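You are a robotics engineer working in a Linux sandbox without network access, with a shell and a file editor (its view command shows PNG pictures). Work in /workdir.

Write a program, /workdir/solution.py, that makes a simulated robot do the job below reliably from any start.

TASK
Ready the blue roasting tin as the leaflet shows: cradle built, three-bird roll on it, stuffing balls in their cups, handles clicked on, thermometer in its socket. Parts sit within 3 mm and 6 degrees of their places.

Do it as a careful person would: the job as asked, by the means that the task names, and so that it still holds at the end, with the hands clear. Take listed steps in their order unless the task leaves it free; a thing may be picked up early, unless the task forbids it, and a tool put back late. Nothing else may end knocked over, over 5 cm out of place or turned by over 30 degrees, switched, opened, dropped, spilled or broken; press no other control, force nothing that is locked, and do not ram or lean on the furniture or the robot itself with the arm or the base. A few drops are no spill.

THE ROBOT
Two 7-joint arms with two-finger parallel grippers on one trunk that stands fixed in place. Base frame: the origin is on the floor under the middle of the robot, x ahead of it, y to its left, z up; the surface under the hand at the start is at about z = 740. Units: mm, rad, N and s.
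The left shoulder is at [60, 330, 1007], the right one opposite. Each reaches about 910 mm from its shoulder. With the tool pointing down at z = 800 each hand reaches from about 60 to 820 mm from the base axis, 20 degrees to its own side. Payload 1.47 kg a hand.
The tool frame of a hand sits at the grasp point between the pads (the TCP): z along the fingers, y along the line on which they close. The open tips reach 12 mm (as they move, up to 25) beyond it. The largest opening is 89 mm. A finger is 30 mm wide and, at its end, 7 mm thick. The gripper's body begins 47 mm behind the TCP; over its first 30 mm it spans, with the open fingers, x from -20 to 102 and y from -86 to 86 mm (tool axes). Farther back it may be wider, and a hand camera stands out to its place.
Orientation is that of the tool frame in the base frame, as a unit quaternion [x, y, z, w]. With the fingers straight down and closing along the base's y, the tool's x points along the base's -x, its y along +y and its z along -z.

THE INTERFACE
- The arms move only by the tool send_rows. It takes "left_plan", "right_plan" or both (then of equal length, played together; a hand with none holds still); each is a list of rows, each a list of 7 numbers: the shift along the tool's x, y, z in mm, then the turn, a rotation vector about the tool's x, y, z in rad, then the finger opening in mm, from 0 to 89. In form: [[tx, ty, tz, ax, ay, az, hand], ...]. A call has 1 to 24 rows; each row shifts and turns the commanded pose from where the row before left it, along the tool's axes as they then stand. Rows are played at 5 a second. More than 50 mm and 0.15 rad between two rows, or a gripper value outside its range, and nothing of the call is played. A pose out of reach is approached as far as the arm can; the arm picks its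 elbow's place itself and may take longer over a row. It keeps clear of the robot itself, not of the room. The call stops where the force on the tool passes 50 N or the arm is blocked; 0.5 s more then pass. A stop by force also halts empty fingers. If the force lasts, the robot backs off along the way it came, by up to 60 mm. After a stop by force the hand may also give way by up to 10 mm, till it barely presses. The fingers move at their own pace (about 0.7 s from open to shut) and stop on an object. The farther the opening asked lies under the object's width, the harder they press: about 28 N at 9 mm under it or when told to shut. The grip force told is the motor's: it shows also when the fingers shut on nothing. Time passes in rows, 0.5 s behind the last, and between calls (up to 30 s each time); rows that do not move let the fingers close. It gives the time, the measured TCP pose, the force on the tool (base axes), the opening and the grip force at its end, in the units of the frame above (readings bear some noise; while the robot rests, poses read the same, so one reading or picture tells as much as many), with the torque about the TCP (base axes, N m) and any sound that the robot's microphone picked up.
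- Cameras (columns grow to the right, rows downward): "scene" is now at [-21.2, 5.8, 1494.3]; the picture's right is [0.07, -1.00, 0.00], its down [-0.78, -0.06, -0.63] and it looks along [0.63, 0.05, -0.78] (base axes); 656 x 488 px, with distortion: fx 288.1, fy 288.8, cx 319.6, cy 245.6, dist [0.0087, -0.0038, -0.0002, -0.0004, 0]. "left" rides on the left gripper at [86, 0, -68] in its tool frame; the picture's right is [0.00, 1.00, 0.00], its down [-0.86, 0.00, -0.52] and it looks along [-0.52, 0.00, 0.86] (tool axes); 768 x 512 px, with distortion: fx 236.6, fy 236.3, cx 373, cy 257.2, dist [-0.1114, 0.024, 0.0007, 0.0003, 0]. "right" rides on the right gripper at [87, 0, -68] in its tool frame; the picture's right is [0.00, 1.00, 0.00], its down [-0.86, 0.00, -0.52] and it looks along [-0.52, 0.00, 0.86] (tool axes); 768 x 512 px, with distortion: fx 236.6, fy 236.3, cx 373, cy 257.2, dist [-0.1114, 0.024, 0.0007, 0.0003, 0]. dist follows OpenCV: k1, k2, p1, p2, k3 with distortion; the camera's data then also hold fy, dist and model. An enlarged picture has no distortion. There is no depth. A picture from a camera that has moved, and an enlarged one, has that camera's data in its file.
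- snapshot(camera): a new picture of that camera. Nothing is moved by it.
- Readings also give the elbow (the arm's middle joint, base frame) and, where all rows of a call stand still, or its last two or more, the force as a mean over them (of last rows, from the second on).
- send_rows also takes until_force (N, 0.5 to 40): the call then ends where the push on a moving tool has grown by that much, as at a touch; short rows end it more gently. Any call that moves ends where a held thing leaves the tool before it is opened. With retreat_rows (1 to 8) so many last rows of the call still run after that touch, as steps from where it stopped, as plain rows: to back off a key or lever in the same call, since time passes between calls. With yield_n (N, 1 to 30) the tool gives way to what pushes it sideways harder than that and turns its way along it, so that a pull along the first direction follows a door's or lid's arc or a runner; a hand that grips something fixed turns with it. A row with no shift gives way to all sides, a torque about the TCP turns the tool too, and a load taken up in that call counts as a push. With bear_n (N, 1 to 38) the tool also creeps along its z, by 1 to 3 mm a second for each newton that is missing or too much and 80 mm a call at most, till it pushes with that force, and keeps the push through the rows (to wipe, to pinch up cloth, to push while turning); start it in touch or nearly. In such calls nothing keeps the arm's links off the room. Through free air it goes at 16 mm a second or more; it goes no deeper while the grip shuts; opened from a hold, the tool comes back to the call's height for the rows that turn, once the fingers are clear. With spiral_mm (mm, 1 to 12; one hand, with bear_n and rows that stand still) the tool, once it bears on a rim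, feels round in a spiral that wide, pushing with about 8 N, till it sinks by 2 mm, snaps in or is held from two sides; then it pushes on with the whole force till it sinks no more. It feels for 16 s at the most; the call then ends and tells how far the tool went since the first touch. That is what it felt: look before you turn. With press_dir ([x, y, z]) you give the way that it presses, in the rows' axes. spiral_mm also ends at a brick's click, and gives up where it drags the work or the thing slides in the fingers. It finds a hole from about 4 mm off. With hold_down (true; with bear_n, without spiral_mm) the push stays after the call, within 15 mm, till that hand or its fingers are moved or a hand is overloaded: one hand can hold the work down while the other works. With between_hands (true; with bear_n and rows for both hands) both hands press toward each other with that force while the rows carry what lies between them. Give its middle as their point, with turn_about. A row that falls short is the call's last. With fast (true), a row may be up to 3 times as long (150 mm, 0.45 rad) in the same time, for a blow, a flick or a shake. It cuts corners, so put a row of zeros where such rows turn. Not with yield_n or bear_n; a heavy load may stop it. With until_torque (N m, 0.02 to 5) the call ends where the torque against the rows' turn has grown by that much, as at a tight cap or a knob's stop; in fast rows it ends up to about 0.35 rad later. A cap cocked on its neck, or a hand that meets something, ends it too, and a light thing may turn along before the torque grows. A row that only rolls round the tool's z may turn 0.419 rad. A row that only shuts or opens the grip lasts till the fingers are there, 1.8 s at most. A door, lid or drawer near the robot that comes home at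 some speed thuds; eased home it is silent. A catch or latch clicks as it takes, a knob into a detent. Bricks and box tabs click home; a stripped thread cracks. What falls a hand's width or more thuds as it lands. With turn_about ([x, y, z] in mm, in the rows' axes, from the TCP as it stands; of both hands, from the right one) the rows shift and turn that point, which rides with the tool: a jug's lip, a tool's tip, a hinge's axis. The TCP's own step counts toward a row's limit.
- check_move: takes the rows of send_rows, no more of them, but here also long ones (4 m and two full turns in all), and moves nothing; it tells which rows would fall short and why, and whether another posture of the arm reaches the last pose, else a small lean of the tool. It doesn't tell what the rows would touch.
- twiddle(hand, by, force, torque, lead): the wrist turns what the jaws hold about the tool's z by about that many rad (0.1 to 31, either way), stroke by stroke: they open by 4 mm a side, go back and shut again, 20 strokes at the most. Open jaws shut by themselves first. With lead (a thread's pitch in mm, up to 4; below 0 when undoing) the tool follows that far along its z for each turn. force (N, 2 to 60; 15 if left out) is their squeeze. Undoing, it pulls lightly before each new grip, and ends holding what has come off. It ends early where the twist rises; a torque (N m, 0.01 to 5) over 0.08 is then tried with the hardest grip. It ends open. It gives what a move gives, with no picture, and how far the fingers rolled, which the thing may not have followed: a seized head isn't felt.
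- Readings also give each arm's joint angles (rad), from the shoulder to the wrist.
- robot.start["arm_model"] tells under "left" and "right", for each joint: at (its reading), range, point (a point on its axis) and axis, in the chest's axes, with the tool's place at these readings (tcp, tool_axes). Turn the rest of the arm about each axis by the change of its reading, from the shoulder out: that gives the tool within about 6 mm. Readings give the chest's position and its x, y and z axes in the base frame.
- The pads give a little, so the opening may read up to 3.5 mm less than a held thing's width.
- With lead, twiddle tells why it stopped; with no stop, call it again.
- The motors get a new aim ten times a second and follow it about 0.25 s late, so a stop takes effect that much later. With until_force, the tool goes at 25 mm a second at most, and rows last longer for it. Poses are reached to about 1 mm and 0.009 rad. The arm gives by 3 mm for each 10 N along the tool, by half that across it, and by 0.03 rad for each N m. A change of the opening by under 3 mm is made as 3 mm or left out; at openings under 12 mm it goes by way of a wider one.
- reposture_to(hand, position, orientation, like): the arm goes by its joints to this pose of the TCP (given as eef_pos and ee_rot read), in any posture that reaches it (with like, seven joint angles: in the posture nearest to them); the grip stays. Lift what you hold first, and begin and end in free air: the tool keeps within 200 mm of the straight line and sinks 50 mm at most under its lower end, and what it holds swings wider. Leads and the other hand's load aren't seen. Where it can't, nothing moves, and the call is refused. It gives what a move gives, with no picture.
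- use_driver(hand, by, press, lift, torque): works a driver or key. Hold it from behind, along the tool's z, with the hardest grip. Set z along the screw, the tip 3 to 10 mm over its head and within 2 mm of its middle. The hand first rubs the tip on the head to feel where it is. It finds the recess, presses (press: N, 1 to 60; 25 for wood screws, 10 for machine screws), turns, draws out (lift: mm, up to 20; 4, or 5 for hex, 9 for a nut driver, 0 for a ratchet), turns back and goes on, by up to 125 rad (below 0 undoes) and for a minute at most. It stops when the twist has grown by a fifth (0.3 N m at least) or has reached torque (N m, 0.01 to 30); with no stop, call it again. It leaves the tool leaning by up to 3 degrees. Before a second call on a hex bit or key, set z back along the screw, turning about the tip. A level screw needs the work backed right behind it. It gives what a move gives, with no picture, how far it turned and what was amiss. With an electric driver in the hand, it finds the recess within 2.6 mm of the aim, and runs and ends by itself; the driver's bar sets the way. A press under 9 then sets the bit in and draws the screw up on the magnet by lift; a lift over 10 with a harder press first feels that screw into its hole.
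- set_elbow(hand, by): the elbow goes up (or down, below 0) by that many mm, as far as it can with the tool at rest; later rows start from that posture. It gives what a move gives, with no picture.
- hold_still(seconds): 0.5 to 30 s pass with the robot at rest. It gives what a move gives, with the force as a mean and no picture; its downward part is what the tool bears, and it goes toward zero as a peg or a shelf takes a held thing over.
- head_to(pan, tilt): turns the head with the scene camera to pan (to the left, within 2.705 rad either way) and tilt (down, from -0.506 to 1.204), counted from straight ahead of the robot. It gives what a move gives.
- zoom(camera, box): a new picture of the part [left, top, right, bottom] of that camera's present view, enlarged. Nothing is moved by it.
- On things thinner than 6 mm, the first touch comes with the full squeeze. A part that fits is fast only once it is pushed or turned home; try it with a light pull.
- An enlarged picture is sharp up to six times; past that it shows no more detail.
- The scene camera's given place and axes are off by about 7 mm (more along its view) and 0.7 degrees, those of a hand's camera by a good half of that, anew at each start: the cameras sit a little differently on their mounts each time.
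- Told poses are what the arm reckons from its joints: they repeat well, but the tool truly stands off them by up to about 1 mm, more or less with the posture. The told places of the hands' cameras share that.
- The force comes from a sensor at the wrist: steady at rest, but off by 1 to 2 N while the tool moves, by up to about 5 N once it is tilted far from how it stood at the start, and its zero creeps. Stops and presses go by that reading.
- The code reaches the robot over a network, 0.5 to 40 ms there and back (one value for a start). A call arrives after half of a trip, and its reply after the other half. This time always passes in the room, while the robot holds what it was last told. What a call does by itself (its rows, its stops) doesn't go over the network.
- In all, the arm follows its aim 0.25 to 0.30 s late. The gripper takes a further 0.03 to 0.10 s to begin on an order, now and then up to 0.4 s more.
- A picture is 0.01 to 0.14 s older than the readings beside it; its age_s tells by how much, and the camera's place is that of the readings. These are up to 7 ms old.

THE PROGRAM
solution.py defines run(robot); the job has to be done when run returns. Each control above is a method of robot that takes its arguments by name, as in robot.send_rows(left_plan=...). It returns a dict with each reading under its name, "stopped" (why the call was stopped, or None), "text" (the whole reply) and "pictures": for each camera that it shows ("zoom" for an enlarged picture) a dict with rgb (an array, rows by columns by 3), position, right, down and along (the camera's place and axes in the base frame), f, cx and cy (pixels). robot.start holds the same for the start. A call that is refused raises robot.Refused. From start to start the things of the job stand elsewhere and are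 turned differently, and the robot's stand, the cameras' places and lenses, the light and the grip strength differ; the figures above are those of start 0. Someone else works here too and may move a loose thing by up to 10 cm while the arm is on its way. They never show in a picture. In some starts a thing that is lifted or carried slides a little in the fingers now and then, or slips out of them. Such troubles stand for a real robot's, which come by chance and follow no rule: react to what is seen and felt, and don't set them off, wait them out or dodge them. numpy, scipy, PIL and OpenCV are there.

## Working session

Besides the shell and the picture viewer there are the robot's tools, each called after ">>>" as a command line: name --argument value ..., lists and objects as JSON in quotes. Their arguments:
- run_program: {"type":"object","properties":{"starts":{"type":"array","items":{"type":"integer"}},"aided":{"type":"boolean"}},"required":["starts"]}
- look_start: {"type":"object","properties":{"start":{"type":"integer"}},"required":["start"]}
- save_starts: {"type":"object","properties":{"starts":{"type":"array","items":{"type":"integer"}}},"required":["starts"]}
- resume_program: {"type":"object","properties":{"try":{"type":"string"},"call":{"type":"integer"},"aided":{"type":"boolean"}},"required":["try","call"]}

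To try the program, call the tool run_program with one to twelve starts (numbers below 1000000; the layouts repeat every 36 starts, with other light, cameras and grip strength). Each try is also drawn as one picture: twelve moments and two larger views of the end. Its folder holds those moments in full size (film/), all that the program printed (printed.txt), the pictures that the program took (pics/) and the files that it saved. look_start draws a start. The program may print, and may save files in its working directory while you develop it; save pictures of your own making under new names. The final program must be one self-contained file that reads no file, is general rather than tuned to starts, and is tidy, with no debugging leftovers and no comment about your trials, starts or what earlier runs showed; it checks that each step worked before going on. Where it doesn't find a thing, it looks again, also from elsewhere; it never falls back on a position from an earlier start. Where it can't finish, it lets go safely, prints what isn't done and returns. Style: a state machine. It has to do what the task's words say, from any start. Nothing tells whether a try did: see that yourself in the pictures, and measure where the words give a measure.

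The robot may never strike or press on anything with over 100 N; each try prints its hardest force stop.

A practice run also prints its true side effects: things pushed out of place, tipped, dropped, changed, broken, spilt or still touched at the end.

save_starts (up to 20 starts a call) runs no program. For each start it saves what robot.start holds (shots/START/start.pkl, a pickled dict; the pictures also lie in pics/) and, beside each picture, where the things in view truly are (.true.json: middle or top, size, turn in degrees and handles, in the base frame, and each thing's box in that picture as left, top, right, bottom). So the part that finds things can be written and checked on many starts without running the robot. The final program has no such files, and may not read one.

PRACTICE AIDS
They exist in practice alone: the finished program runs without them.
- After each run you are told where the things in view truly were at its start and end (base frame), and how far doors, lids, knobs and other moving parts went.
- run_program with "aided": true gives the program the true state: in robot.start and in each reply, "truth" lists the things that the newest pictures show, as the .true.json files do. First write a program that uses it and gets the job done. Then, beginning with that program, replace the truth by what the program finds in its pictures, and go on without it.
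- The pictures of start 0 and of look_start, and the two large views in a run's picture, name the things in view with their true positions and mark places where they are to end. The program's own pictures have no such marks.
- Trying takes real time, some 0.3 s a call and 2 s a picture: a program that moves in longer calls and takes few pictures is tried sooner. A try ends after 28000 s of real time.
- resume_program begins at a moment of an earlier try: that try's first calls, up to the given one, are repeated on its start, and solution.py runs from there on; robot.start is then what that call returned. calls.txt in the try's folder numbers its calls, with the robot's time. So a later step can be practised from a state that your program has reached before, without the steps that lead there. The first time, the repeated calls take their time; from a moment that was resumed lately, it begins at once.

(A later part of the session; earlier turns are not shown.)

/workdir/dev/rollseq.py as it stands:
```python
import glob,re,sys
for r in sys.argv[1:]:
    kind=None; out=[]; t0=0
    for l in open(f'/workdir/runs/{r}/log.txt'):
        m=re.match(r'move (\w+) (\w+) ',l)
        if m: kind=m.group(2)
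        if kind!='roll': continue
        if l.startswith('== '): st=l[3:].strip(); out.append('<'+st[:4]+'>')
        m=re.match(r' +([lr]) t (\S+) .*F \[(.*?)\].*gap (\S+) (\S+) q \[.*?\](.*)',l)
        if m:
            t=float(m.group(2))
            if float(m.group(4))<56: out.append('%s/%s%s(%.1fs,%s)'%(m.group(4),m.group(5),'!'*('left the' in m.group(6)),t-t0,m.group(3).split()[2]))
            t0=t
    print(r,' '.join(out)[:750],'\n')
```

>>> run_program --starts '[217,219,220,222,223,225,227,229,231,233,234,236]'

```text
start 217: the program ran to its end; ended at 1651 s after 861 calls; force stops 0; side effects: none; picture: runs/100_start217/film.png
truly, at the start (base frame, mm): blue roasting tin middle [434.0, 189.0, 758.0], turned -11.0 degrees; cradle frame middle [498.0, 417.0, 791.0], turned -82.0 degrees; cradle frame middle [504.0, 370.0, 791.0], turned -82.0 degrees; cradle rod middle [610.0, 471.0, 759.0], turned -96.0 degrees; cradle rod middle [642.0, 468.0, 759.0], turned -96.0 degrees; cradle rod middle [674.0, 465.0, 759.0], turned -96.0 degrees; cradle rod middle [706.0, 462.0, 759.0], turned -96.0 degrees; cradle rod middle [737.0, 459.0, 759.0], turned -96.0 degrees; three-bird roll middle [629.0, -140.0, 772.0], turned -90.0 degrees; stuffing ball middle [786.0, -182.0, 755.0], turned -148.0 degrees; stuffing ball middle [544.0, -127.0, 759.0], turned 73.0 degrees; stuffing ball middle [373.0, -216.0, 755.0], turned -140.0 degrees; stuffing ball middle [489.0, -175.0, 759.0], turned -142.0 degrees; stuffing ball middle [376.0, -47.0, 755.0], turned 86.0 degrees; stuffing ball middle [658.0, 39.0, 755.0], turned 42.0 degrees; stuffing ball middle [347.0, -138.0, 755.0], turned 57.0 degrees
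truly, at the end (base frame, mm): blue roasting tin middle [434.0, 189.0, 758.0], turned -11.0 degrees; cradle frame middle [341.0, 208.0, 787.0], turned 168.0 degrees; cradle frame middle [527.0, 170.0, 787.0], turned 168.0 degrees; cradle rod middle [443.0, 230.0, 786.0], turned 169.0 degrees; cradle rod middle [430.0, 167.0, 780.0], turned 168.0 degrees; cradle rod middle [439.0, 210.0, 780.0], turned 168.0 degrees; cradle rod middle [426.0, 148.0, 786.0], turned 169.0 degrees; cradle rod middle [433.0, 188.0, 770.0], turned 168.0 degrees; three-bird roll middle [433.0, 189.0, 803.0], turned -12.0 degrees; stuffing ball middle [354.0, 293.0, 759.0], turned -2.0 degrees; stuffing ball middle [548.0, 255.0, 759.0], turned 16.0 degrees; stuffing ball middle [320.0, 127.0, 759.0], turned 179.0 degrees; stuffing ball middle [450.0, 99.0, 759.0], turned 157.0 degrees; stuffing ball middle [484.0, 267.0, 759.0], turned -150.0 degrees; stuffing ball middle [514.0, 86.0, 759.0], turned -30.0 degrees; stuffing ball middle [384.0, 113.0, 759.0], turned 15.0 degrees
setback in LIFT the rod didn't come up
LOST rod [674. 465. 865.] 334
slid roll [ 0.3 -0.   1.2  0.  -0.8 -0. ]
slid roll [ 1.5 -0.   5.   0.  -1.4 -0. ]
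slid handle [-1.1  0.   3.2 -0.   1.3 -0. ]

start 219: the program ran to its end; ended at 1226 s after 722 calls; force stops 0; side effects: none; picture: runs/100_start219/film.png
truly, at the start (base frame, mm): blue roasting tin middle [519.0, 159.0, 758.0], turned 1.0 degrees; cradle frame middle [422.0, 404.0, 791.0], turned -70.0 degrees; cradle frame middle [438.0, 359.0, 791.0], turned -70.0 degrees; cradle rod middle [595.0, 500.0, 759.0], turned -95.0 degrees; cradle rod middle [627.0, 498.0, 759.0], turned -95.0 degrees; cradle rod middle [659.0, 495.0, 759.0], turned -95.0 degrees; cradle rod middle [691.0, 492.0, 759.0], turned -95.0 degrees; cradle rod middle [723.0, 490.0, 759.0], turned -95.0 degrees; three-bird roll middle [629.0, -140.0, 772.0], turned -90.0 degrees; stuffing ball middle [715.0, -37.0, 755.0], turned 151.0 degrees; stuffing ball middle [504.0, -198.0, 759.0], turned -146.0 degrees; stuffing ball middle [366.0, -83.0, 755.0], turned 26.0 degrees; stuffing ball middle [429.0, -112.0, 755.0], turned -11.0 degrees; stuffing ball middle [618.0, 12.0, 755.0], turned 107.0 degrees; stuffing ball middle [373.0, -9.0, 755.0], turned -86.0 degrees; stuffing ball middle [792.0, -113.0, 755.0], turned -23.0 degrees
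truly, at the end (base frame, mm): blue roasting tin middle [519.0, 159.0, 758.0], turned 1.0 degrees; cradle frame middle [614.0, 161.0, 787.0], turned -179.0 degrees; cradle frame middle [424.0, 159.0, 787.0], turned -179.0 degrees; cradle rod middle [518.0, 202.0, 786.0], turned 1.0 degrees; cradle rod middle [520.0, 118.0, 786.0], turned -179.0 degrees; cradle rod middle [519.0, 182.0, 780.0], turned -179.0 degrees; cradle rod middle [519.0, 160.0, 770.0], turned -179.0 degrees; cradle rod middle [518.0, 138.0, 780.0], turned -179.0 degrees; three-bird roll middle [518.0, 160.0, 803.0], turned 1.0 degrees; stuffing ball middle [485.0, 244.0, 759.0], turned -162.0 degrees; stuffing ball middle [553.0, 76.0, 759.0], turned 170.0 degrees; stuffing ball middle [487.0, 74.0, 759.0], turned -3.0 degrees; stuffing ball middle [551.0, 246.0, 759.0], turned 72.0 degrees; stuffing ball middle [619.0, 74.0, 759.0], turned -87.0 degrees; stuffing ball middle [616.0, 246.0, 759.0], turned 50.0 degrees; stuffing ball middle [417.0, 242.0, 759.0], turned -37.0 degrees
slid rod [ 2.2 -0.   4.8 -0.   0.4  0. ]
slid roll [ 0.3  0.   0.9  0.  -0.7  0. ]
setback in AIM the handle isn't where it was

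start 220: the program ran to its end; ended at 1336 s after 745 calls; force stops 0; side effects: none; picture: runs/100_start220/film.png
truly, at the start (base frame, mm): blue roasting tin middle [565.0, 60.0, 758.0], turned -90.0 degrees; cradle frame middle [457.0, 315.0, 791.0], turned -81.0 degrees; cradle frame middle [465.0, 268.0, 791.0], turned -81.0 degrees; cradle rod middle [614.0, 342.0, 759.0], turned -91.0 degrees; cradle rod middle [646.0, 341.0, 759.0], turned -91.0 degrees; cradle rod middle [678.0, 340.0, 759.0], turned -91.0 degrees; cradle rod middle [710.0, 339.0, 759.0], turned -91.0 degrees; cradle rod middle [742.0, 339.0, 759.0], turned -91.0 degrees; three-bird roll middle [629.0, -240.0, 772.0], turned -90.0 degrees; stuffing ball middle [810.0, -200.0, 755.0], turned -102.0 degrees; stuffing ball middle [557.0, -267.0, 759.0], turned 166.0 degrees; stuffing ball middle [755.0, -225.0, 755.0], turned 174.0 degrees; stuffing ball middle [304.0, -179.0, 755.0], turned -61.0 degrees; stuffing ball middle [364.0, -35.0, 755.0], turned -128.0 degrees; stuffing ball middle [332.0, -279.0, 755.0], turned 176.0 degrees; stuffing ball middle [470.0, -338.0, 760.0], turned -66.0 degrees
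truly, at the end (base frame, mm): blue roasting tin middle [565.0, 60.0, 758.0], turned -90.0 degrees; cradle frame middle [564.0, 155.0, 787.0], turned -90.0 degrees; cradle frame middle [565.0, -35.0, 787.0], turned -90.0 degrees; cradle rod middle [565.0, 59.0, 770.0], turned 90.0 degrees; cradle rod middle [587.0, 60.0, 780.0], turned 90.0 degrees; cradle rod middle [543.0, 61.0, 780.0], turned 90.0 degrees; cradle rod middle [607.0, 60.0, 786.0], turned 90.0 degrees; cradle rod middle [523.0, 61.0, 786.0], turned 90.0 degrees; three-bird roll middle [565.0, 59.0, 803.0], turned -90.0 degrees; stuffing ball middle [479.0, 159.0, 759.0], turned -117.0 degrees; stuffing ball middle [650.0, 27.0, 759.0], turned 166.0 degrees; stuffing ball middle [651.0, -38.0, 759.0], turned 159.0 degrees; stuffing ball middle [478.0, 27.0, 759.0], turned -91.0 degrees; stuffing ball middle [650.0, 159.0, 759.0], turned -78.0 degrees; stuffing ball middle [479.0, -38.0, 759.0], turned -94.0 degrees; stuffing ball middle [478.0, 92.0, 759.0], turned -21.0 degrees
setback in LIFT the rod didn't come up
LOST rod [646. 341. 863.] 165
setback in CARRY the arm was stopped on its way
LOST rod [676. 335. 915.] 230
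slid rod [ 2.   0.   1.9  0.  -3.   0. ]
slid rod [ 1.  -0.  -0.6 -0.  -0.6 -0. ]
slid roll [ 1.6  0.   4.4 -0.   1.1  0. ]
slid thermometer [-2.   0.   2.4  0.   4.5 -0. ]

start 222: the program ran to its end; ended at 1279 s after 724 calls; force stops 0; side effects: none; picture: runs/100_start222/film.png
truly, at the start (base frame, mm): blue roasting tin middle [615.0, 110.0, 758.0], turned -90.0 degrees; cradle frame middle [497.0, 357.0, 791.0], turned -82.0 degrees; cradle frame middle [503.0, 310.0, 791.0], turned -82.0 degrees; cradle rod middle [663.0, 384.0, 759.0], turned -88.0 degrees; cradle rod middle [695.0, 386.0, 759.0], turned -88.0 degrees; cradle rod middle [727.0, 387.0, 759.0], turned -88.0 degrees; cradle rod middle [759.0, 388.0, 759.0], turned -88.0 degrees; cradle rod middle [791.0, 390.0, 759.0], turned -88.0 degrees; three-bird roll middle [701.0, -186.0, 772.0], turned -91.0 degrees; stuffing ball middle [459.0, -102.0, 755.0], turned 10.0 degrees; stuffing ball middle [772.0, -243.0, 756.0], turned 75.0 degrees; stuffing ball middle [544.0, -91.0, 759.0], turned 67.0 degrees; stuffing ball middle [800.0, -157.0, 755.0], turned -90.0 degrees; stuffing ball middle [793.0, -78.0, 755.0], turned 178.0 degrees; stuffing ball middle [372.0, -107.0, 755.0], turned -138.0 degrees; stuffing ball middle [585.0, -175.0, 759.0], turned 28.0 degrees
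truly, at the end (base frame, mm): blue roasting tin middle [615.0, 110.0, 758.0], turned -90.0 degrees; cradle frame middle [615.0, 15.0, 787.0], turned -90.0 degrees; cradle frame middle [615.0, 205.0, 787.0], turned -90.0 degrees; cradle rod middle [615.0, 112.0, 770.0], turned 90.0 degrees; cradle rod middle [637.0, 110.0, 780.0], turned 90.0 degrees; cradle rod middle [593.0, 110.0, 780.0], turned 90.0 degrees; cradle rod middle [657.0, 110.0, 786.0], turned -90.0 degrees; cradle rod middle [574.0, 110.0, 786.0], turned 90.0 degrees; three-bird roll middle [615.0, 110.0, 803.0], turned -90.0 degrees; stuffing ball middle [700.0, 77.0, 759.0], turned 55.0 degrees; stuffing ball middle [529.0, 10.0, 759.0], turned 83.0 degrees; stuffing ball middle [529.0, 77.0, 759.0], turned 68.0 degrees; stuffing ball middle [530.0, 144.0, 759.0], turned -106.0 degrees; stuffing ball middle [530.0, 209.0, 759.0], turned 146.0 degrees; stuffing ball middle [700.0, 143.0, 759.0], turned -77.0 degrees; stuffing ball middle [700.0, 11.0, 759.0], turned 20.0 degrees
slid rod [ 2.  -0.   0.6 -0.  -1.4  0. ]
setback in DRAG the handle isn't where it was

start 223: the program ran to its end; ended at 1158 s after 698 calls; force stops 0; side effects: none; picture: runs/100_start223/film.png
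truly, at the start (base frame, mm): blue roasting tin middle [546.0, 175.0, 758.0], turned -2.0 degrees; cradle frame middle [548.0, 472.0, 791.0], turned -91.0 degrees; cradle frame middle [546.0, 424.0, 791.0], turned -91.0 degrees; cradle rod middle [655.0, 513.0, 759.0], turned -90.0 degrees; cradle rod middle [687.0, 513.0, 759.0], turned -90.0 degrees; cradle rod middle [719.0, 512.0, 759.0], turned -90.0 degrees; cradle rod middle [751.0, 512.0, 759.0], turned -90.0 degrees; cradle rod middle [783.0, 512.0, 759.0], turned -90.0 degrees; three-bird roll middle [679.0, -90.0, 772.0], turned -90.0 degrees; stuffing ball middle [776.0, 34.0, 755.0], turned -5.0 degrees; stuffing ball middle [594.0, -65.0, 759.0], turned 101.0 degrees; stuffing ball middle [384.0, -97.0, 755.0], turned -47.0 degrees; stuffing ball middle [345.0, -158.0, 755.0], turned -84.0 degrees; stuffing ball middle [787.0, -64.0, 755.0], turned -175.0 degrees; stuffing ball middle [825.0, -149.0, 755.0], turned -67.0 degrees; stuffing ball middle [437.0, -35.0, 755.0], turned -128.0 degrees
truly, at the end (base frame, mm): blue roasting tin middle [546.0, 175.0, 758.0], turned -2.0 degrees; cradle frame middle [451.0, 178.0, 787.0], turned 179.0 degrees; cradle frame middle [641.0, 173.0, 787.0], turned 178.0 degrees; cradle rod middle [545.0, 175.0, 770.0], turned 179.0 degrees; cradle rod middle [546.0, 154.0, 780.0], turned 179.0 degrees; cradle rod middle [546.0, 198.0, 780.0], turned 179.0 degrees; cradle rod middle [546.0, 134.0, 786.0], turned 179.0 degrees; cradle rod middle [547.0, 218.0, 786.0], turned 179.0 degrees; three-bird roll middle [548.0, 175.0, 803.0], turned -1.0 degrees; stuffing ball middle [516.0, 260.0, 759.0], turned -74.0 degrees; stuffing ball middle [643.0, 88.0,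 759.0], turned 41.0 degrees; stuffing ball middle [581.0, 260.0, 759.0], turned 101.0 degrees; stuffing ball middle [510.0, 91.0, 759.0], turned -116.0 degrees; stuffing ball middle [445.0, 92.0, 759.0], turned -101.0 degrees; stuffing ball middle [450.0, 262.0, 759.0], turned -66.0 degrees; stuffing ball middle [577.0, 89.0, 759.0], turned -174.0 degrees
slid rod [ 1.9 -0.   0.7  0.  -2.7 -0. ]
slid roll [-1.   0.  -0.1 -0.  -4.2  0. ]
setback in GRASP the handle isn't where it was

start 225: the program ran to its end; ended at 1583 s after 888 calls; force stops 0; side effects: none; picture: runs/100_start225/film.png
truly, at the start (base frame, mm): blue roasting tin middle [488.0, 60.0, 758.0], turned 99.0 degrees; cradle frame middle [545.0, 309.0, 791.0], turned -90.0 degrees; cradle frame middle [545.0, 261.0, 791.0], turned -90.0 degrees; cradle rod middle [659.0, 340.0, 759.0], turned -94.0 degrees; cradle rod middle [691.0, 338.0, 759.0], turned -94.0 degrees; cradle rod middle [723.0, 335.0, 759.0], turned -94.0 degrees; cradle rod middle [755.0, 333.0, 759.0], turned -94.0 degrees; cradle rod middle [787.0, 331.0, 759.0], turned -94.0 degrees; three-bird roll middle [679.0, -240.0, 772.0], turned -90.0 degrees; stuffing ball middle [723.0, 30.0, 755.0], turned -119.0 degrees; stuffing ball middle [661.0, 34.0, 755.0], turned 154.0 degrees; stuffing ball middle [379.0, -206.0, 755.0], turned 24.0 degrees; stuffing ball middle [774.0, -290.0, 755.0], turned 18.0 degrees; stuffing ball middle [559.0, -275.0, 759.0], turned 9.0 degrees; stuffing ball middle [720.0, -86.0, 755.0], turned 5.0 degrees; stuffing ball middle [666.0, 110.0, 755.0], turned -24.0 degrees
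truly, at the end (base frame, mm): blue roasting tin middle [488.0, 60.0, 758.0], turned 99.0 degrees; cradle frame middle [473.0, 154.0, 787.0], turned -81.0 degrees; cradle frame middle [503.0, -34.0, 787.0], turned -81.0 degrees; cradle rod middle [489.0, 60.0, 770.0], turned 99.0 degrees; cradle rod middle [510.0, 64.0, 780.0], turned 99.0 degrees; cradle rod middle [466.0, 57.0, 780.0], turned 99.0 degrees; cradle rod middle [529.0, 68.0, 786.0], turned 100.0 degrees; cradle rod middle [447.0, 54.0, 786.0], turned 99.0 degrees; three-bird roll middle [488.0, 60.0, 803.0], turned -81.0 degrees; stuffing ball middle [409.0, 14.0, 759.0], turned -80.0 degrees; stuffing ball middle [567.0, 107.0, 759.0], turned 142.0 degrees; stuffing ball middle [579.0, 42.0, 759.0], turned 18.0 degrees; stuffing ball middle [418.0, -51.0, 759.0], turned 27.0 degrees; stuffing ball middle [589.0, -23.0, 759.0], turned 18.0 degrees; stuffing ball middle [397.0, 79.0, 759.0], turned -45.0 degrees; stuffing ball middle [556.0, 172.0, 759.0], turned 0.0 degrees
setback in AIM the frame isn't where it was
setback in LIFT the rod didn't come up
LOST rod [755. 334. 867.] 253
setback in DRAG the fingers met something on their way down

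start 227: the program ran to its end; ended at 1174 s after 708 calls; force stops 0; side effects: none; picture: runs/100_start227/film.png
truly, at the start (base frame, mm): blue roasting tin middle [665.0, 110.0, 758.0], turned -90.0 degrees; cradle frame middle [606.0, 398.0, 791.0], turned -87.0 degrees; cradle frame middle [608.0, 350.0, 791.0], turned -87.0 degrees; cradle rod middle [709.0, 444.0, 759.0], turned -92.0 degrees; cradle rod middle [741.0, 443.0, 759.0], turned -92.0 degrees; cradle rod middle [773.0, 442.0, 759.0], turned -92.0 degrees; cradle rod middle [805.0, 441.0, 759.0], turned -92.0 degrees; cradle rod middle [837.0, 440.0, 759.0], turned -92.0 degrees; three-bird roll middle [729.0, -190.0, 772.0], turned -90.0 degrees; stuffing ball middle [444.0, 15.0, 755.0], turned -133.0 degrees; stuffing ball middle [440.0, -148.0, 755.0], turned -20.0 degrees; stuffing ball middle [507.0, -55.0, 755.0], turned 67.0 degrees; stuffing ball middle [479.0, 144.0, 755.0], turned -175.0 degrees; stuffing ball middle [646.0, -176.0, 759.0], turned -104.0 degrees; stuffing ball middle [849.0, -122.0, 755.0], turned -17.0 degrees; stuffing ball middle [834.0, -224.0, 755.0], turned -166.0 degrees
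truly, at the end (base frame, mm): blue roasting tin middle [665.0, 110.0, 758.0], turned -90.0 degrees; cradle frame middle [665.0, 205.0, 787.0], turned -90.0 degrees; cradle frame middle [665.0, 14.0, 787.0], turned -90.0 degrees; cradle rod middle [687.0, 110.0, 780.0], turned -90.0 degrees; cradle rod middle [665.0, 110.0, 770.0], turned -90.0 degrees; cradle rod middle [643.0, 110.0, 780.0], turned -90.0 degrees; cradle rod middle [707.0, 110.0, 786.0], turned 90.0 degrees; cradle rod middle [623.0, 109.0, 786.0], turned -90.0 degrees; three-bird roll middle [665.0, 109.0, 803.0], turned -90.0 degrees; stuffing ball middle [750.0, 208.0, 759.0], turned -80.0 degrees; stuffing ball middle [579.0, 11.0, 759.0], turned 39.0 degrees; stuffing ball middle [749.0, 142.0, 759.0], turned 111.0 degrees; stuffing ball middle [750.0, 77.0, 759.0], turned -55.0 degrees; stuffing ball middle [750.0, 10.0, 759.0], turned -113.0 degrees; stuffing ball middle [580.0, 210.0, 759.0], turned -36.0 degrees; stuffing ball middle [579.0, 143.0, 759.0], turned 179.0 degrees
slid thermometer [-1.5  0.  -0.3  0.   2.7  0. ]

start 229: the program ran to its end; ended at 1165 s after 716 calls; force stops 0; side effects: none; picture: runs/100_start229/film.png
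truly, at the start (base frame, mm): blue roasting tin middle [565.0, 60.0, 758.0], turned -90.0 degrees; cradle frame middle [458.0, 300.0, 791.0], turned -83.0 degrees; cradle frame middle [463.0, 253.0, 791.0], turned -83.0 degrees; cradle rod middle [616.0, 357.0, 759.0], turned -86.0 degrees; cradle rod middle [648.0, 360.0, 759.0], turned -86.0 degrees; cradle rod middle [680.0, 362.0, 759.0], turned -86.0 degrees; cradle rod middle [712.0, 365.0, 759.0], turned -86.0 degrees; cradle rod middle [744.0, 367.0, 759.0], turned -86.0 degrees; three-bird roll middle [629.0, -240.0, 772.0], turned -90.0 degrees; stuffing ball middle [337.0, 23.0, 755.0], turned -23.0 degrees; stuffing ball middle [331.0, -167.0, 755.0], turned -143.0 degrees; stuffing ball middle [764.0, -179.0, 755.0], turned -116.0 degrees; stuffing ball middle [321.0, -324.0, 755.0], turned -126.0 degrees; stuffing ball middle [513.0, -319.0, 759.0], turned -97.0 degrees; stuffing ball middle [405.0, -7.0, 755.0], turned 62.0 degrees; stuffing ball middle [719.0, -269.0, 755.0], turned -25.0 degrees
truly, at the end (base frame, mm): blue roasting tin middle [565.0, 60.0, 758.0], turned -90.0 degrees; cradle frame middle [564.0, -35.0, 787.0], turned -90.0 degrees; cradle frame middle [565.0, 155.0, 787.0], turned -90.0 degrees; cradle rod middle [565.0, 60.0, 770.0], turned -90.0 degrees; cradle rod middle [587.0, 60.0, 780.0], turned -90.0 degrees; cradle rod middle [543.0, 61.0, 780.0], turned -90.0 degrees; cradle rod middle [607.0, 60.0, 786.0], turned -90.0 degrees; cradle rod middle [523.0, 60.0, 786.0], turned -90.0 degrees; three-bird roll middle [565.0, 60.0, 803.0], turned -90.0 degrees; stuffing ball middle [480.0, 28.0, 759.0], turned 22.0 degrees; stuffing ball middle [478.0, -40.0, 759.0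], turned -173.0 degrees; stuffing ball middle [649.0, 94.0, 759.0], turned -131.0 degrees; stuffing ball middle [481.0, 159.0, 759.0], turned 45.0 degrees; stuffing ball middle [651.0, 159.0, 759.0], turned 108.0 degrees; stuffing ball middle [651.0, 28.0, 759.0], turned -25.0 degrees; stuffing ball middle [482.0, 93.0, 759.0], turned 69.0 degrees
slid rod [ 2.9 -0.   1.6  0.  -3.8 -0. ]
slid rod [-2.3  0.  -2.9 -0.   2.2  0. ]
slid rod [ 1.5  0.  -0.1  0.  -2.4 -0. ]
setback in CARRY the arm was stopped on its way
LOST handle [389. 404. 900.] 556
slid handle [ 1.3 -0.  -2.2 -0.  -0.5  0. ]

start 231: the program ran to its end; ended at 1169 s after 706 calls; force stops 0; side effects: none; picture: runs/100_start231/film.png
truly, at the start (base frame, mm): blue roasting tin middle [565.0, 110.0, 758.0], turned -90.0 degrees; cradle frame middle [419.0, 368.0, 791.0], turned -87.0 degrees; cradle frame middle [422.0, 320.0, 791.0], turned -87.0 degrees; cradle rod middle [611.0, 389.0, 759.0], turned -92.0 degrees; cradle rod middle [643.0, 388.0, 759.0], turned -92.0 degrees; cradle rod middle [675.0, 387.0, 759.0], turned -92.0 degrees; cradle rod middle [707.0, 386.0, 759.0], turned -92.0 degrees; cradle rod middle [739.0, 385.0, 759.0], turned -92.0 degrees; three-bird roll middle [629.0, -190.0, 772.0], turned -90.0 degrees; stuffing ball middle [414.0, 125.0, 755.0], turned -110.0 degrees; stuffing ball middle [513.0, -99.0, 759.0], turned -82.0 degrees; stuffing ball middle [492.0, -267.0, 759.0], turned -5.0 degrees; stuffing ball middle [360.0, -186.0, 755.0], turned 137.0 degrees; stuffing ball middle [384.0, -11.0, 755.0], turned 30.0 degrees; stuffing ball middle [774.0, -144.0, 755.0], turned -53.0 degrees; stuffing ball middle [393.0, -119.0, 755.0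], turned 93.0 degrees
truly, at the end (base frame, mm): blue roasting tin middle [565.0, 110.0, 758.0], turned -90.0 degrees; cradle frame middle [565.0, 15.0, 787.0], turned -90.0 degrees; cradle frame middle [565.0, 205.0, 787.0], turned -90.0 degrees; cradle rod middle [565.0, 110.0, 770.0], turned 90.0 degrees; cradle rod middle [587.0, 110.0, 780.0], turned 90.0 degrees; cradle rod middle [543.0, 110.0, 780.0], turned 90.0 degrees; cradle rod middle [607.0, 110.0, 786.0], turned 90.0 degrees; cradle rod middle [523.0, 110.0, 786.0], turned 91.0 degrees; three-bird roll middle [565.0, 111.0, 803.0], turned -90.0 degrees; stuffing ball middle [650.0, 144.0, 759.0], turned -79.0 degrees; stuffing ball middle [479.0, 11.0, 759.0], turned 8.0 degrees; stuffing ball middle [652.0, 11.0, 759.0], turned -20.0 degrees; stuffing ball middle [478.0, 144.0, 759.0], turned -163.0 degrees; stuffing ball middle [651.0, 210.0, 759.0], turned 83.0 degrees; stuffing ball middle [478.0, 210.0, 759.0], turned -69.0 degrees; stuffing ball middle [478.0, 76.0, 759.0], turned 153.0 degrees
slid rod [ 1.4 -0.  -0.4 -0.  -0.1  0. ]
slid rod [ 0.6 -0.  -1.8 -0.   0.4 -0. ]
slid rod [ 0.7 -0.  -1.1 -0.   0.4 -0. ]
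slid rod [ 0.4 -0.  -2.1 -0.   0.5 -0. ]

start 233: the program ran to its end; ended at 1164 s after 712 calls; force stops 0; side effects: none; picture: runs/100_start233/film.png
truly, at the start (base frame, mm): blue roasting tin middle [521.0, 152.0, 758.0], turned 172.0 degrees; cradle frame middle [485.0, 389.0, 791.0], turned -60.0 degrees; cradle frame middle [509.0, 348.0, 791.0], turned -60.0 degrees; cradle rod middle [609.0, 424.0, 759.0], turned -87.0 degrees; cradle rod middle [641.0, 425.0, 759.0], turned -87.0 degrees; cradle rod middle [673.0, 427.0, 759.0], turned -87.0 degrees; cradle rod middle [705.0, 429.0, 759.0], turned -87.0 degrees; cradle rod middle [737.0, 430.0, 759.0], turned -87.0 degrees; three-bird roll middle [629.0, -140.0, 772.0], turned -90.0 degrees; stuffing ball middle [373.0, -132.0, 755.0], turned 90.0 degrees; stuffing ball middle [548.0, -55.0, 759.0], turned -78.0 degrees; stuffing ball middle [560.0, -153.0, 759.0], turned 122.0 degrees; stuffing ball middle [474.0, -231.0, 759.0], turned 176.0 degrees; stuffing ball middle [295.0, -184.0, 755.0], turned -148.0 degrees; stuffing ball middle [724.0, -147.0, 755.0], turned -97.0 degrees; stuffing ball middle [415.0, -32.0, 755.0], turned -21.0 degrees
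truly, at the end (base frame, mm): blue roasting tin middle [521.0, 152.0, 758.0], turned 172.0 degrees; cradle frame middle [427.0, 166.0, 787.0], turned 172.0 degrees; cradle frame middle [615.0, 138.0, 787.0], turned 172.0 degrees; cradle rod middle [521.0, 152.0, 770.0], turned 172.0 degrees; cradle rod middle [518.0, 130.0, 780.0], turned 172.0 degrees; cradle rod middle [524.0, 174.0, 780.0], turned 172.0 degrees; cradle rod middle [515.0, 110.0, 786.0], turned 172.0 degrees; cradle rod middle [527.0, 193.0, 786.0], turned 172.0 degrees; three-bird roll middle [521.0, 152.0, 803.0], turned 172.0 degrees; stuffing ball middle [565.0, 232.0, 759.0], turned -98.0 degrees; stuffing ball middle [631.0, 222.0, 759.0], turned -101.0 degrees; stuffing ball middle [541.0, 62.0, 759.0], turned 70.0 degrees; stuffing ball middle [476.0, 73.0, 759.0], turned 177.0 degrees; stuffing ball middle [499.0, 241.0, 759.0], turned -5.0 degrees; stuffing ball middle [606.0, 52.0, 759.0], turned -30.0 degrees; stuffing ball middle [435.0, 250.0, 759.0], turned -21.0 degrees
slid frame [ 0.1 -0.  -2.5 -0.  -1.5  0. ]
slid rod [ 1.5  0.  -0.9  0.  -1.3  0. ]
slid rod [ 0.5 -0.  -0.9  0.  -1.7  0. ]
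slid rod [ 0.2 -0.  -0.9 -0.  -1.3  0. ]
slid rod [ 1.   0.  -0.5  0.  -2.2  0. ]

start 234: the program ran to its end; ended at 1164 s after 692 calls; force stops 0; side effects: none; picture: runs/100_start234/film.png
truly, at the start (base frame, mm): blue roasting tin middle [565.0, 210.0, 758.0], turned -90.0 degrees; cradle frame middle [475.0, 464.0, 791.0], turned -89.0 degrees; cradle frame middle [476.0, 416.0, 791.0], turned -89.0 degrees; cradle rod middle [617.0, 495.0, 759.0], turned -94.0 degrees; cradle rod middle [649.0, 493.0, 759.0], turned -94.0 degrees; cradle rod middle [681.0, 491.0, 759.0], turned -94.0 degrees; cradle rod middle [713.0, 489.0, 759.0], turned -94.0 degrees; cradle rod middle [745.0, 488.0, 759.0], turned -94.0 degrees; three-bird roll middle [629.0, -90.0, 772.0], turned -90.0 degrees; stuffing ball middle [380.0, 263.0, 755.0], turned -13.0 degrees; stuffing ball middle [288.0, -37.0, 755.0], turned 110.0 degrees; stuffing ball middle [385.0, -102.0, 755.0], turned 135.0 degrees; stuffing ball middle [807.0, -104.0, 755.0], turned -157.0 degrees; stuffing ball middle [341.0, 67.0, 755.0], turned 145.0 degrees; stuffing ball middle [516.0, -36.0, 759.0], turned -150.0 degrees; stuffing ball middle [791.0, -12.0, 755.0], turned 49.0 degrees
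truly, at the end (base frame, mm): blue roasting tin middle [565.0, 210.0, 758.0], turned -90.0 degrees; cradle frame middle [565.0, 114.0, 787.0], turned -90.0 degrees; cradle frame middle [565.0, 305.0, 787.0], turned -90.0 degrees; cradle rod middle [565.0, 212.0, 770.0], turned 90.0 degrees; cradle rod middle [587.0, 211.0, 780.0], turned 90.0 degrees; cradle rod middle [543.0, 209.0, 780.0], turned 90.0 degrees; cradle rod middle [607.0, 209.0, 786.0], turned 90.0 degrees; cradle rod middle [523.0, 210.0, 786.0], turned 90.0 degrees; three-bird roll middle [565.0, 211.0, 803.0], turned -90.0 degrees; stuffing ball middle [652.0, 111.0, 759.0], turned -7.0 degrees; stuffing ball middle [479.0, 177.0, 759.0], turned 170.0 degrees; stuffing ball middle [479.0, 111.0, 759.0], turned -166.0 degrees; stuffing ball middle [480.0, 243.0, 759.0], turned -172.0 degrees; stuffing ball middle [650.0, 309.0, 759.0], turned -162.0 degrees; stuffing ball middle [650.0, 177.0, 759.0], turned -106.0 degrees; stuffing ball middle [479.0, 309.0, 759.0], turned 44.0 degrees
slid rod [ 3.3 -0.   0.6 -0.  -2.8  0. ]
slid rod [ 3.2  0.   1.1  0.  -2.7  0. ]
slid roll [-0.3 -0.   2.1  0.  -2.4 -0. ]
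slid roll [ 1.3 -0.   1.8 -0.   4.2  0. ]

start 236: the program ran to its end; ended at 969 s after 532 calls; force stops 0; side effects: roast roll broken; picture: runs/100_start236/film.png
truly, at the start (base frame, mm): blue roasting tin middle [565.0, 60.0, 758.0], turned -90.0 degrees; cradle frame middle [519.0, 365.0, 791.0], turned -86.0 degrees; cradle frame middle [523.0, 318.0, 791.0], turned -86.0 degrees; cradle rod middle [623.0, 336.0, 759.0], turned -91.0 degrees; cradle rod middle [655.0, 335.0, 759.0], turned -91.0 degrees; cradle rod middle [687.0, 334.0, 759.0], turned -91.0 degrees; cradle rod middle [719.0, 334.0, 759.0], turned -91.0 degrees; cradle rod middle [751.0, 333.0, 759.0], turned -91.0 degrees; three-bird roll middle [630.0, -250.0, 772.0], turned -93.0 degrees; stuffing ball middle [380.0, -124.0, 755.0], turned -29.0 degrees; stuffing ball middle [351.0, -295.0, 755.0], turned 150.0 degrees; stuffing ball middle [496.0, -214.0, 759.0], turned -85.0 degrees; stuffing ball middle [491.0, -324.0, 759.0], turned -132.0 degrees; stuffing ball middle [400.0, 79.0, 755.0], turned -160.0 degrees; stuffing ball middle [571.0, -152.0, 759.0], turned 85.0 degrees; stuffing ball middle [728.0, -114.0, 755.0], turned -95.0 degrees
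truly, at the end (base frame, mm): blue roasting tin middle [565.0, 60.0, 758.0], turned -90.0 degrees; cradle frame middle [566.0, -35.0, 787.0], turned -90.0 degrees; cradle frame middle [566.0, 155.0, 787.0], turned -90.0 degrees; cradle rod middle [566.0, 60.0, 770.0], turned 90.0 degrees; cradle rod middle [588.0, 61.0, 780.0], turned 90.0 degrees; cradle rod middle [545.0, 60.0, 780.0], turned 90.0 degrees; cradle rod middle [608.0, 61.0, 786.0], turned 90.0 degrees; cradle rod middle [525.0, 61.0, 786.0], turned 90.0 degrees; three-bird roll middle [568.0, 59.0, 801.0], turned 90.0 degrees; stuffing ball middle [380.0, -124.0, 755.0], turned -29.0 degrees; stuffing ball middle [351.0, -295.0, 755.0], turned 150.0 degrees; stuffing ball middle [495.0, -214.0, 759.0], turned -85.0 degrees; stuffing ball middle [491.0, -324.0, 759.0], turned -132.0 degrees; stuffing ball middle [400.0, 79.0, 755.0], turned -160.0 degrees; stuffing ball middle [571.0, -152.0, 759.0], turned 85.0 degrees; stuffing ball middle [728.0, -114.0, 755.0], turned -95.0 degrees
put back roll
setback in GRASP the roll isn't where it was
setback in CARRY the arm was stopped on its way
slid roll [-0.5 -0.  11.   0.   0.5  0. ]
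setback in GRASP the roll isn't where it was
slid roll [ 1.  -0.1  7.8  0.   0.1  0. ]
setback in CARRY the arm was stopped on its way
slid roll [ 1.1  0.1 -4.3 -0.  -6.  -0.1]
setback in LIFT the roll didn't come up
LOST roll [ 313. -161.  863.] 441
setback in CHECK the roll doesn't sit right
setback in LIFT the roll didn't come up
LOST roll [570.  59. 876.] 529
Stopped because the roll didn't come up. Not in place: 1 x roll, 8 x ball, 2 x handle, 1 x thermometer
```

```bash
cd /workdir; python3 dev/rollseq.py 100_start236 | cut -c1-900; n=$(grep -n "^move .* roll" runs/100_start236/log.txt | head -1 | cut -d: -f1); sed -n "$n,$((n+75))p" runs/100_start236/log.txt | grep -v "^play\|in view\|zoom\|checkpoint" | sed 's/ q \[[^]]*\]//; s/ e \[[^]]*\]//' | cut -c1-190 | grep -v "moved \[ *-\?[25][0-9]\.[0-9]* " | head -50
```

```text
100_start236 <AIM> 16.0/0.1(502.3s,-0.2) 16.0/0.2(1.8s,0.3) <GRAS> 45.6/9.9(1.0s,2.4) 46.8/5.3!(0.9s,0.9) 47.6/7.0!(1.0s,1.2) 46.8/3.9!(1.1s,-0.4) 47.6/5.5!(1.0s,-0.1) 46.5/6.4!(1.1s,-0.5) <LIFT> 47.6/8.1!(0.9s,-1.) 45.6/2.7(0.8s,0.) 45.6/3.3(1.0s,-0.4) <RELE> <CHOO> <AIM> <GRAS> <RECO> <CHOO> <SEAR> <CHOO> <CONF> <CHOO> <CONF> <CHOO> <AIM> <GRAS> 45.6/2.6(1.2s,0.6) 45.6/3.4(0.8s,0.6) 48.4/2.4(2.2s,-0.4) 43.1/5.3(0.9s,0.7) 43.1/5.2(0.8s,0.8) <LIFT> 42.8/5.2(1.9s,-4.5) <CARR> 42.8/4.5(5.6s,-4.5) 42.8/5.0(3.2s,-4.7) 42.8/4.7(3.3s,-4.7) 42.8/4.8!(4.5s,-4.6) <RECO> 42.8/4.7(2.5s,-4.5) <CARR> 42.8/4.7(3.6s,-4.7) 42.8/4.5(4.2s,-4.6) <CARR> 42.8/4.8(2.2s,-4.9) <SEAT> 42.8/4.7(2.6s,-4.4) 42.8/4.8(3.8s,-4.7) <RELE> <CHOO> <AIM> <GRAS> <RECO> <CHOO> <SEAR> <CHOO> 

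move right roll (632.8 -250.3 780.4 yaw 86.6 z 0.000 -0.000 -1.000) -> (565.2 60.5 815.5 yaw 90.1 z 0.000 0.000 -1.000) True
== AIM
    l t 502.3 [ 520.77  200.97 1099.49] F [ 0.5  0.4 -0.2] M [-0.06  0.1   0.01] gap 16.0 0.1  
    l t 504.1 [ 229.77  359.87 1200.19] F [0.8 0.2 0.3] M [-0.06  0.13  0.01] gap 16.0 0.2  
    r t 505.9 [ 520.2  -199.4  1099.41] F [ 0.1  0.4 -0.2] M [-0.05  0.   -0.02] gap 88.8 0.0  
    r t 508.6 [ 593.31 -225.06  983.51] F [-0.1  0.  -0.5] M [ 0.   -0.03 -0.02] gap 70.0 0.1  
    r t 511.2 [ 677.6  -253.2   850.11] F [ 0.3 -0.1 -0.6] M [ 0.01  0.04 -0.01] gap 70.0 0.0  
    r t 513.1 [ 632.4  -250.3   850.41] F [ 0.1  0.1 -0.4] M [-0.02  0.02 -0.02] gap 70.0 0.0  
  fit roll (629.3 -249.6 771.0 yaw 87.0 z 0.001 0.020 1.000) moved [0.47 3.55 2.74 0.   1.15 0.45] proof 0.73
  fit roll (629.2 -249.9 770.8 yaw 87.1 z 0.002 0.029 1.000) moved [0.15 3.62 2.45 0.   1.67 0.48] proof 0.73
== GRASP
    r t 518.1 [ 628.71 -248.67  814.81] F [ 0.2 -0.2 -0.3] M [ 0.03  0.01 -0.02] gap 70.0 0.1  
  fit roll (629.3 -250.3 771.1 yaw 86.9 z 0.001 0.020 1.000) moved [-0.65  0.01  0.   -0.    0.   -0.14] proof 0.71
    r t 521.2 [ 629.11 -249.37  782.71] F [ 0.   0.  -0.3] M [-0.01  0.   -0.02] gap 70.0 0.1  
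    r t 522.2 [ 629.6  -249.37  784.21] F [-0.5  0.   2.4] M [-0.03  0.   -0.02] gap 45.6 9.9  
    r t 523.1 [ 629.11 -249.58  783.21] F [ 0.4 -0.7  0.9] M [0.   0.04 0.01] gap 46.8 5.3 stopped in row 1 (right hand): the held thing left the tool; the commanded pose is now the measured
    r t 524.1 [ 628.61 -249.58  783.51] F [-0.8  0.   1.2] M [-0.02  0.13 -0.01] gap 47.6 7.0 stopped in row 1 (right hand): the held thing left the tool; the commanded pose is now the measu
    r t 525.2 [ 628.71 -249.58  783.61] F [ 0.5 -0.1 -0.4] M [-0.02 -0.03 -0.01] gap 46.8 3.9 stopped in row 1 (right hand): the held thing left the tool; the commanded pose is now the measu
    r t 526.2 [ 628.61 -249.58  783.51] F [ 0.  -0.3 -0.1] M [0.08 0.01 0.02] gap 47.6 5.5 stopped in row 1 (right hand): the held thing left the tool; the commanded pose is now the measured
    r t 527.3 [ 628.61 -249.68  783.41] F [ 1.2  0.  -0.5] M [-0.03  0.02 -0.01] gap 46.5 6.4 stopped in row 1 (right hand): the held thing left the tool; the commanded pose is now the measu
held [ 0.35  0.7   0.23 -0.7  -0.07  0.07]
  fit squashed roll (628.4 -249.8 771.5 yaw 87.3 z -0.000 -0.003 1.000) moved [-0.32  0.12  0.52  0.   -1.28  0.28] proof 0.81
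  in hand [-0.23 -0.27 -0.28 -0.7   1.2  -0.22]
== LIFT
    r t 528.2 [ 627.62 -249.68  798.71] F [ 0.  -0.1 -1. ] M [ 0.07 -0.03 -0.04] gap 47.6 8.1 stopped in row 2 (right hand): the held thing left the tool; the commanded pose is now the measu
    r t 529.0 [ 627.62 -249.68  799.31] F [ 0.3 -0.1  0. ] M [ 0.    0.02 -0.03] gap 45.6 2.7  
PUT BACK
    r t 530.0 [ 627.62 -249.68  799.21] F [ 0.6  0.  -0.4] M [ 0.    0.03 -0.03] gap 45.6 3.3 stopped in row 2 (right hand): the force on the tool changed by as much as was asked; the  
== RELEASE
    r t 531.0 [ 627.52 -249.68  799.11] F [ 0.4 -0.1 -0.7] M [-0.01  0.05 -0.03] gap 61.6 0.1  
    r t 532.6 [ 627.72 -249.18  823.81] F [ 0.1 -0.1 -0.7] M [ 0.01  0.   -0.03] gap 61.6 0.0  
    r t 534.4 [ 628.32 -247.98  869.01] F [ 0.1  0.1 -0.6] M [-0.03  0.   -0.02] gap 61.6 0.1  
== CHOOSE
move right roll (629.3 -249.4 783.2 yaw 87.0 z -0.001 -0.020 -1.000) -> (563.8 61.0 815.5 yaw 90.2 z 0.000 0.000 -1.000) True
== AIM
    r t 536.3 [ 673.92 -250.18  852.21] F [-0.1  0.3 -0.6] M [-0.05 -0.01 -0.01] gap 70.8 0.0  
    r t 538.2 [ 628.71 -248.28  852.91] F [ 0.   0.1 -0.5] M [-0.02 -0.02 -0.02] gap 70.8 0.1  
  fit roll (624.7 -249.6 771.2 yaw 87.4 z 0.001 0.022 1.000) moved [-0.19  4.6   0.15  0.    0.12  0.33] proof 0.54
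  fit roll (624.9 -250.8 769.7 yaw 87.0 z 0.003 0.047 0.999) moved [-1.38  4.34 -1.41 -0.    1.57 -0.06] proof 0.55
```

```bash
cd /workdir && cat dev/rollsurvey2.py | head -30; for s in 217 219 220 222 223 225 227 229 231 233 234; do python3 dev/rollseq.py 100_start$s | sed 's/.*<GRAS>/<GRAS>/' | cut -c1-150; done
```

```text
import sys; sys.path.insert(0,'/workdir/dev')
from rollsurvey import *
for d in sorted(sum((glob.glob(f'/workdir/runs/{a}_*') for a in sys.argv[1:]),[])):
    r=os.path.basename(d)
    try: L,view=overview(r)
    except Exception as e: print(r,'skip',repr(e)); continue
    old=re.search(r'roll meat.*',L)
    tin=view.hunt(TIN,*B)
    out=[]
    v.log=lambda *a: out.append(a)
    t=time.time()
    f=view.hunt(ROLL,*B)
    t=time.time()-t
    try: F=[x for x in fits(r) if x[0]=='roll'][0][3]
    except Exception: F=None
    if not f: print(r,'NONE',out); continue
    T=f[0].pose; T[:3,3]=view.picture.at_height(view.picture.project(T[:3,3]),T[2,3]+4)
    print(r,old and old.group(0),out[0][2],None if F is None else (inverse(F)@T)[:3,3].round(1),'%.1fs'%t,flush=True)
<GRAS> 47.3/7.5(0.9s,2.) 47.3/7.0(0.8s,1.8) <LIFT> 47.3/6.2(1.8s,-4.5) <CARR> 46.9/6.2(4.5s,-4.5) 46.2/5.6(3.8s,-4.4) <CARR> 46.2/5.4(1.6s,-4.6) <SEAT

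<GRAS> 46.1/9.2(1.2s,2.1) 46.8/7.4(1.2s,1.1) 46.8/7.4(0.8s,1.1) <LIFT> 46.4/6.2(2.0s,-4.2) <CARR> 46.4/6.4(4.4s,-3.8) 46.4/5.9(3.9s,-3.8) <SEAT> 46.4/

<GRAS> 46.4/7.1(1.9s,2.9) 46.4/6.1(0.7s,2.6) <LIFT> 46.4/6.1(1.9s,-3.6) <CARR> 46.4/6.0(5.8s,-3.7) 46.4/5.4(0.8s,-3.7) <CARR> 46.4/5.4(1.6s,-3.6) <SEA

<GRAS> 47.2/5.7(0.9s,3.4) 47.2/5.5(0.8s,3.2) <LIFT> 46.8/5.2(1.9s,-3.6) <CARR> 46.8/5.4(5.8s,-3.8) 46.8/4.6(0.8s,-3.7) <SEAT> 46.8/5.7(2.2s,-3.5) 46.8

<GRAS> 47.6/6.7(1.0s,2.) 46.8/8.1(0.8s,2.5) 46.4/7.5(0.7s,2.8) <LIFT> 46.4/6.9(1.9s,-3.9) <CARR> 46.0/6.4(4.7s,-3.5) 46.0/6.5(4.2s,-3.9) <CARR> 46.0/5

<GRAS> 47.2/6.1(1.2s,2.2) 47.2/6.1(0.8s,2.1) <LIFT> 46.8/5.1(1.8s,-4.6) <CARR> 46.8/5.4(5.9s,-4.4) 46.8/5.5(1.0s,-4.6) <SEAT> 46.8/4.9(2.1s,-4.6) 46.8

<GRAS> 47.2/6.0(1.0s,2.9) 47.2/6.1(0.8s,2.9) <LIFT> 46.8/4.9(2.0s,-3.8) <CARR> 47.2/5.3(5.9s,-3.6) 47.2/5.4(0.7s,-3.7) <SEAT> 47.2/5.8(2.2s,-3.7) 47.2

<GRAS> 46.8/5.9(1.7s,2.9) 46.8/6.0(0.8s,3.) <LIFT> 46.3/5.5(1.9s,-3.9) <CARR> 46.3/5.1(5.9s,-3.9) <SEAT> 46.3/5.8(2.1s,-3.8) 46.3/5.5(1.0s,-4.) 46.3/4

<GRAS> 47.7/4.7(0.9s,2.2) 47.7/5.1(0.8s,2.3) <LIFT> 47.1/4.5(1.9s,-4.2) <CARR> 47.1/4.5(5.8s,-3.8) 47.1/4.6(0.8s,-3.8) <SEAT> 47.1/4.4(2.1s,-4.) 47.1/

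<GRAS> 47.5/6.1(0.9s,2.4) 46.4/6.5(0.7s,2.5) 46.4/6.6(0.7s,2.4) <LIFT> 46.4/6.0(1.9s,-4.2) <CARR> 46.4/5.5(4.6s,-4.) 46.4/6.1(4.2s,-4.) <SEAT> 46.4/5.

<GRAS> 47.1/5.9(1.6s,3.) 47.1/6.7(0.8s,2.8) <LIFT> 46.8/4.9(1.9s,-4.) <CARR> 46.8/5.2(5.9s,-4.) <CARR> 46.8/5.6(2.3s,-4.3) <SEAT> 46.8/5.0(2.1s,-3.9) 
```

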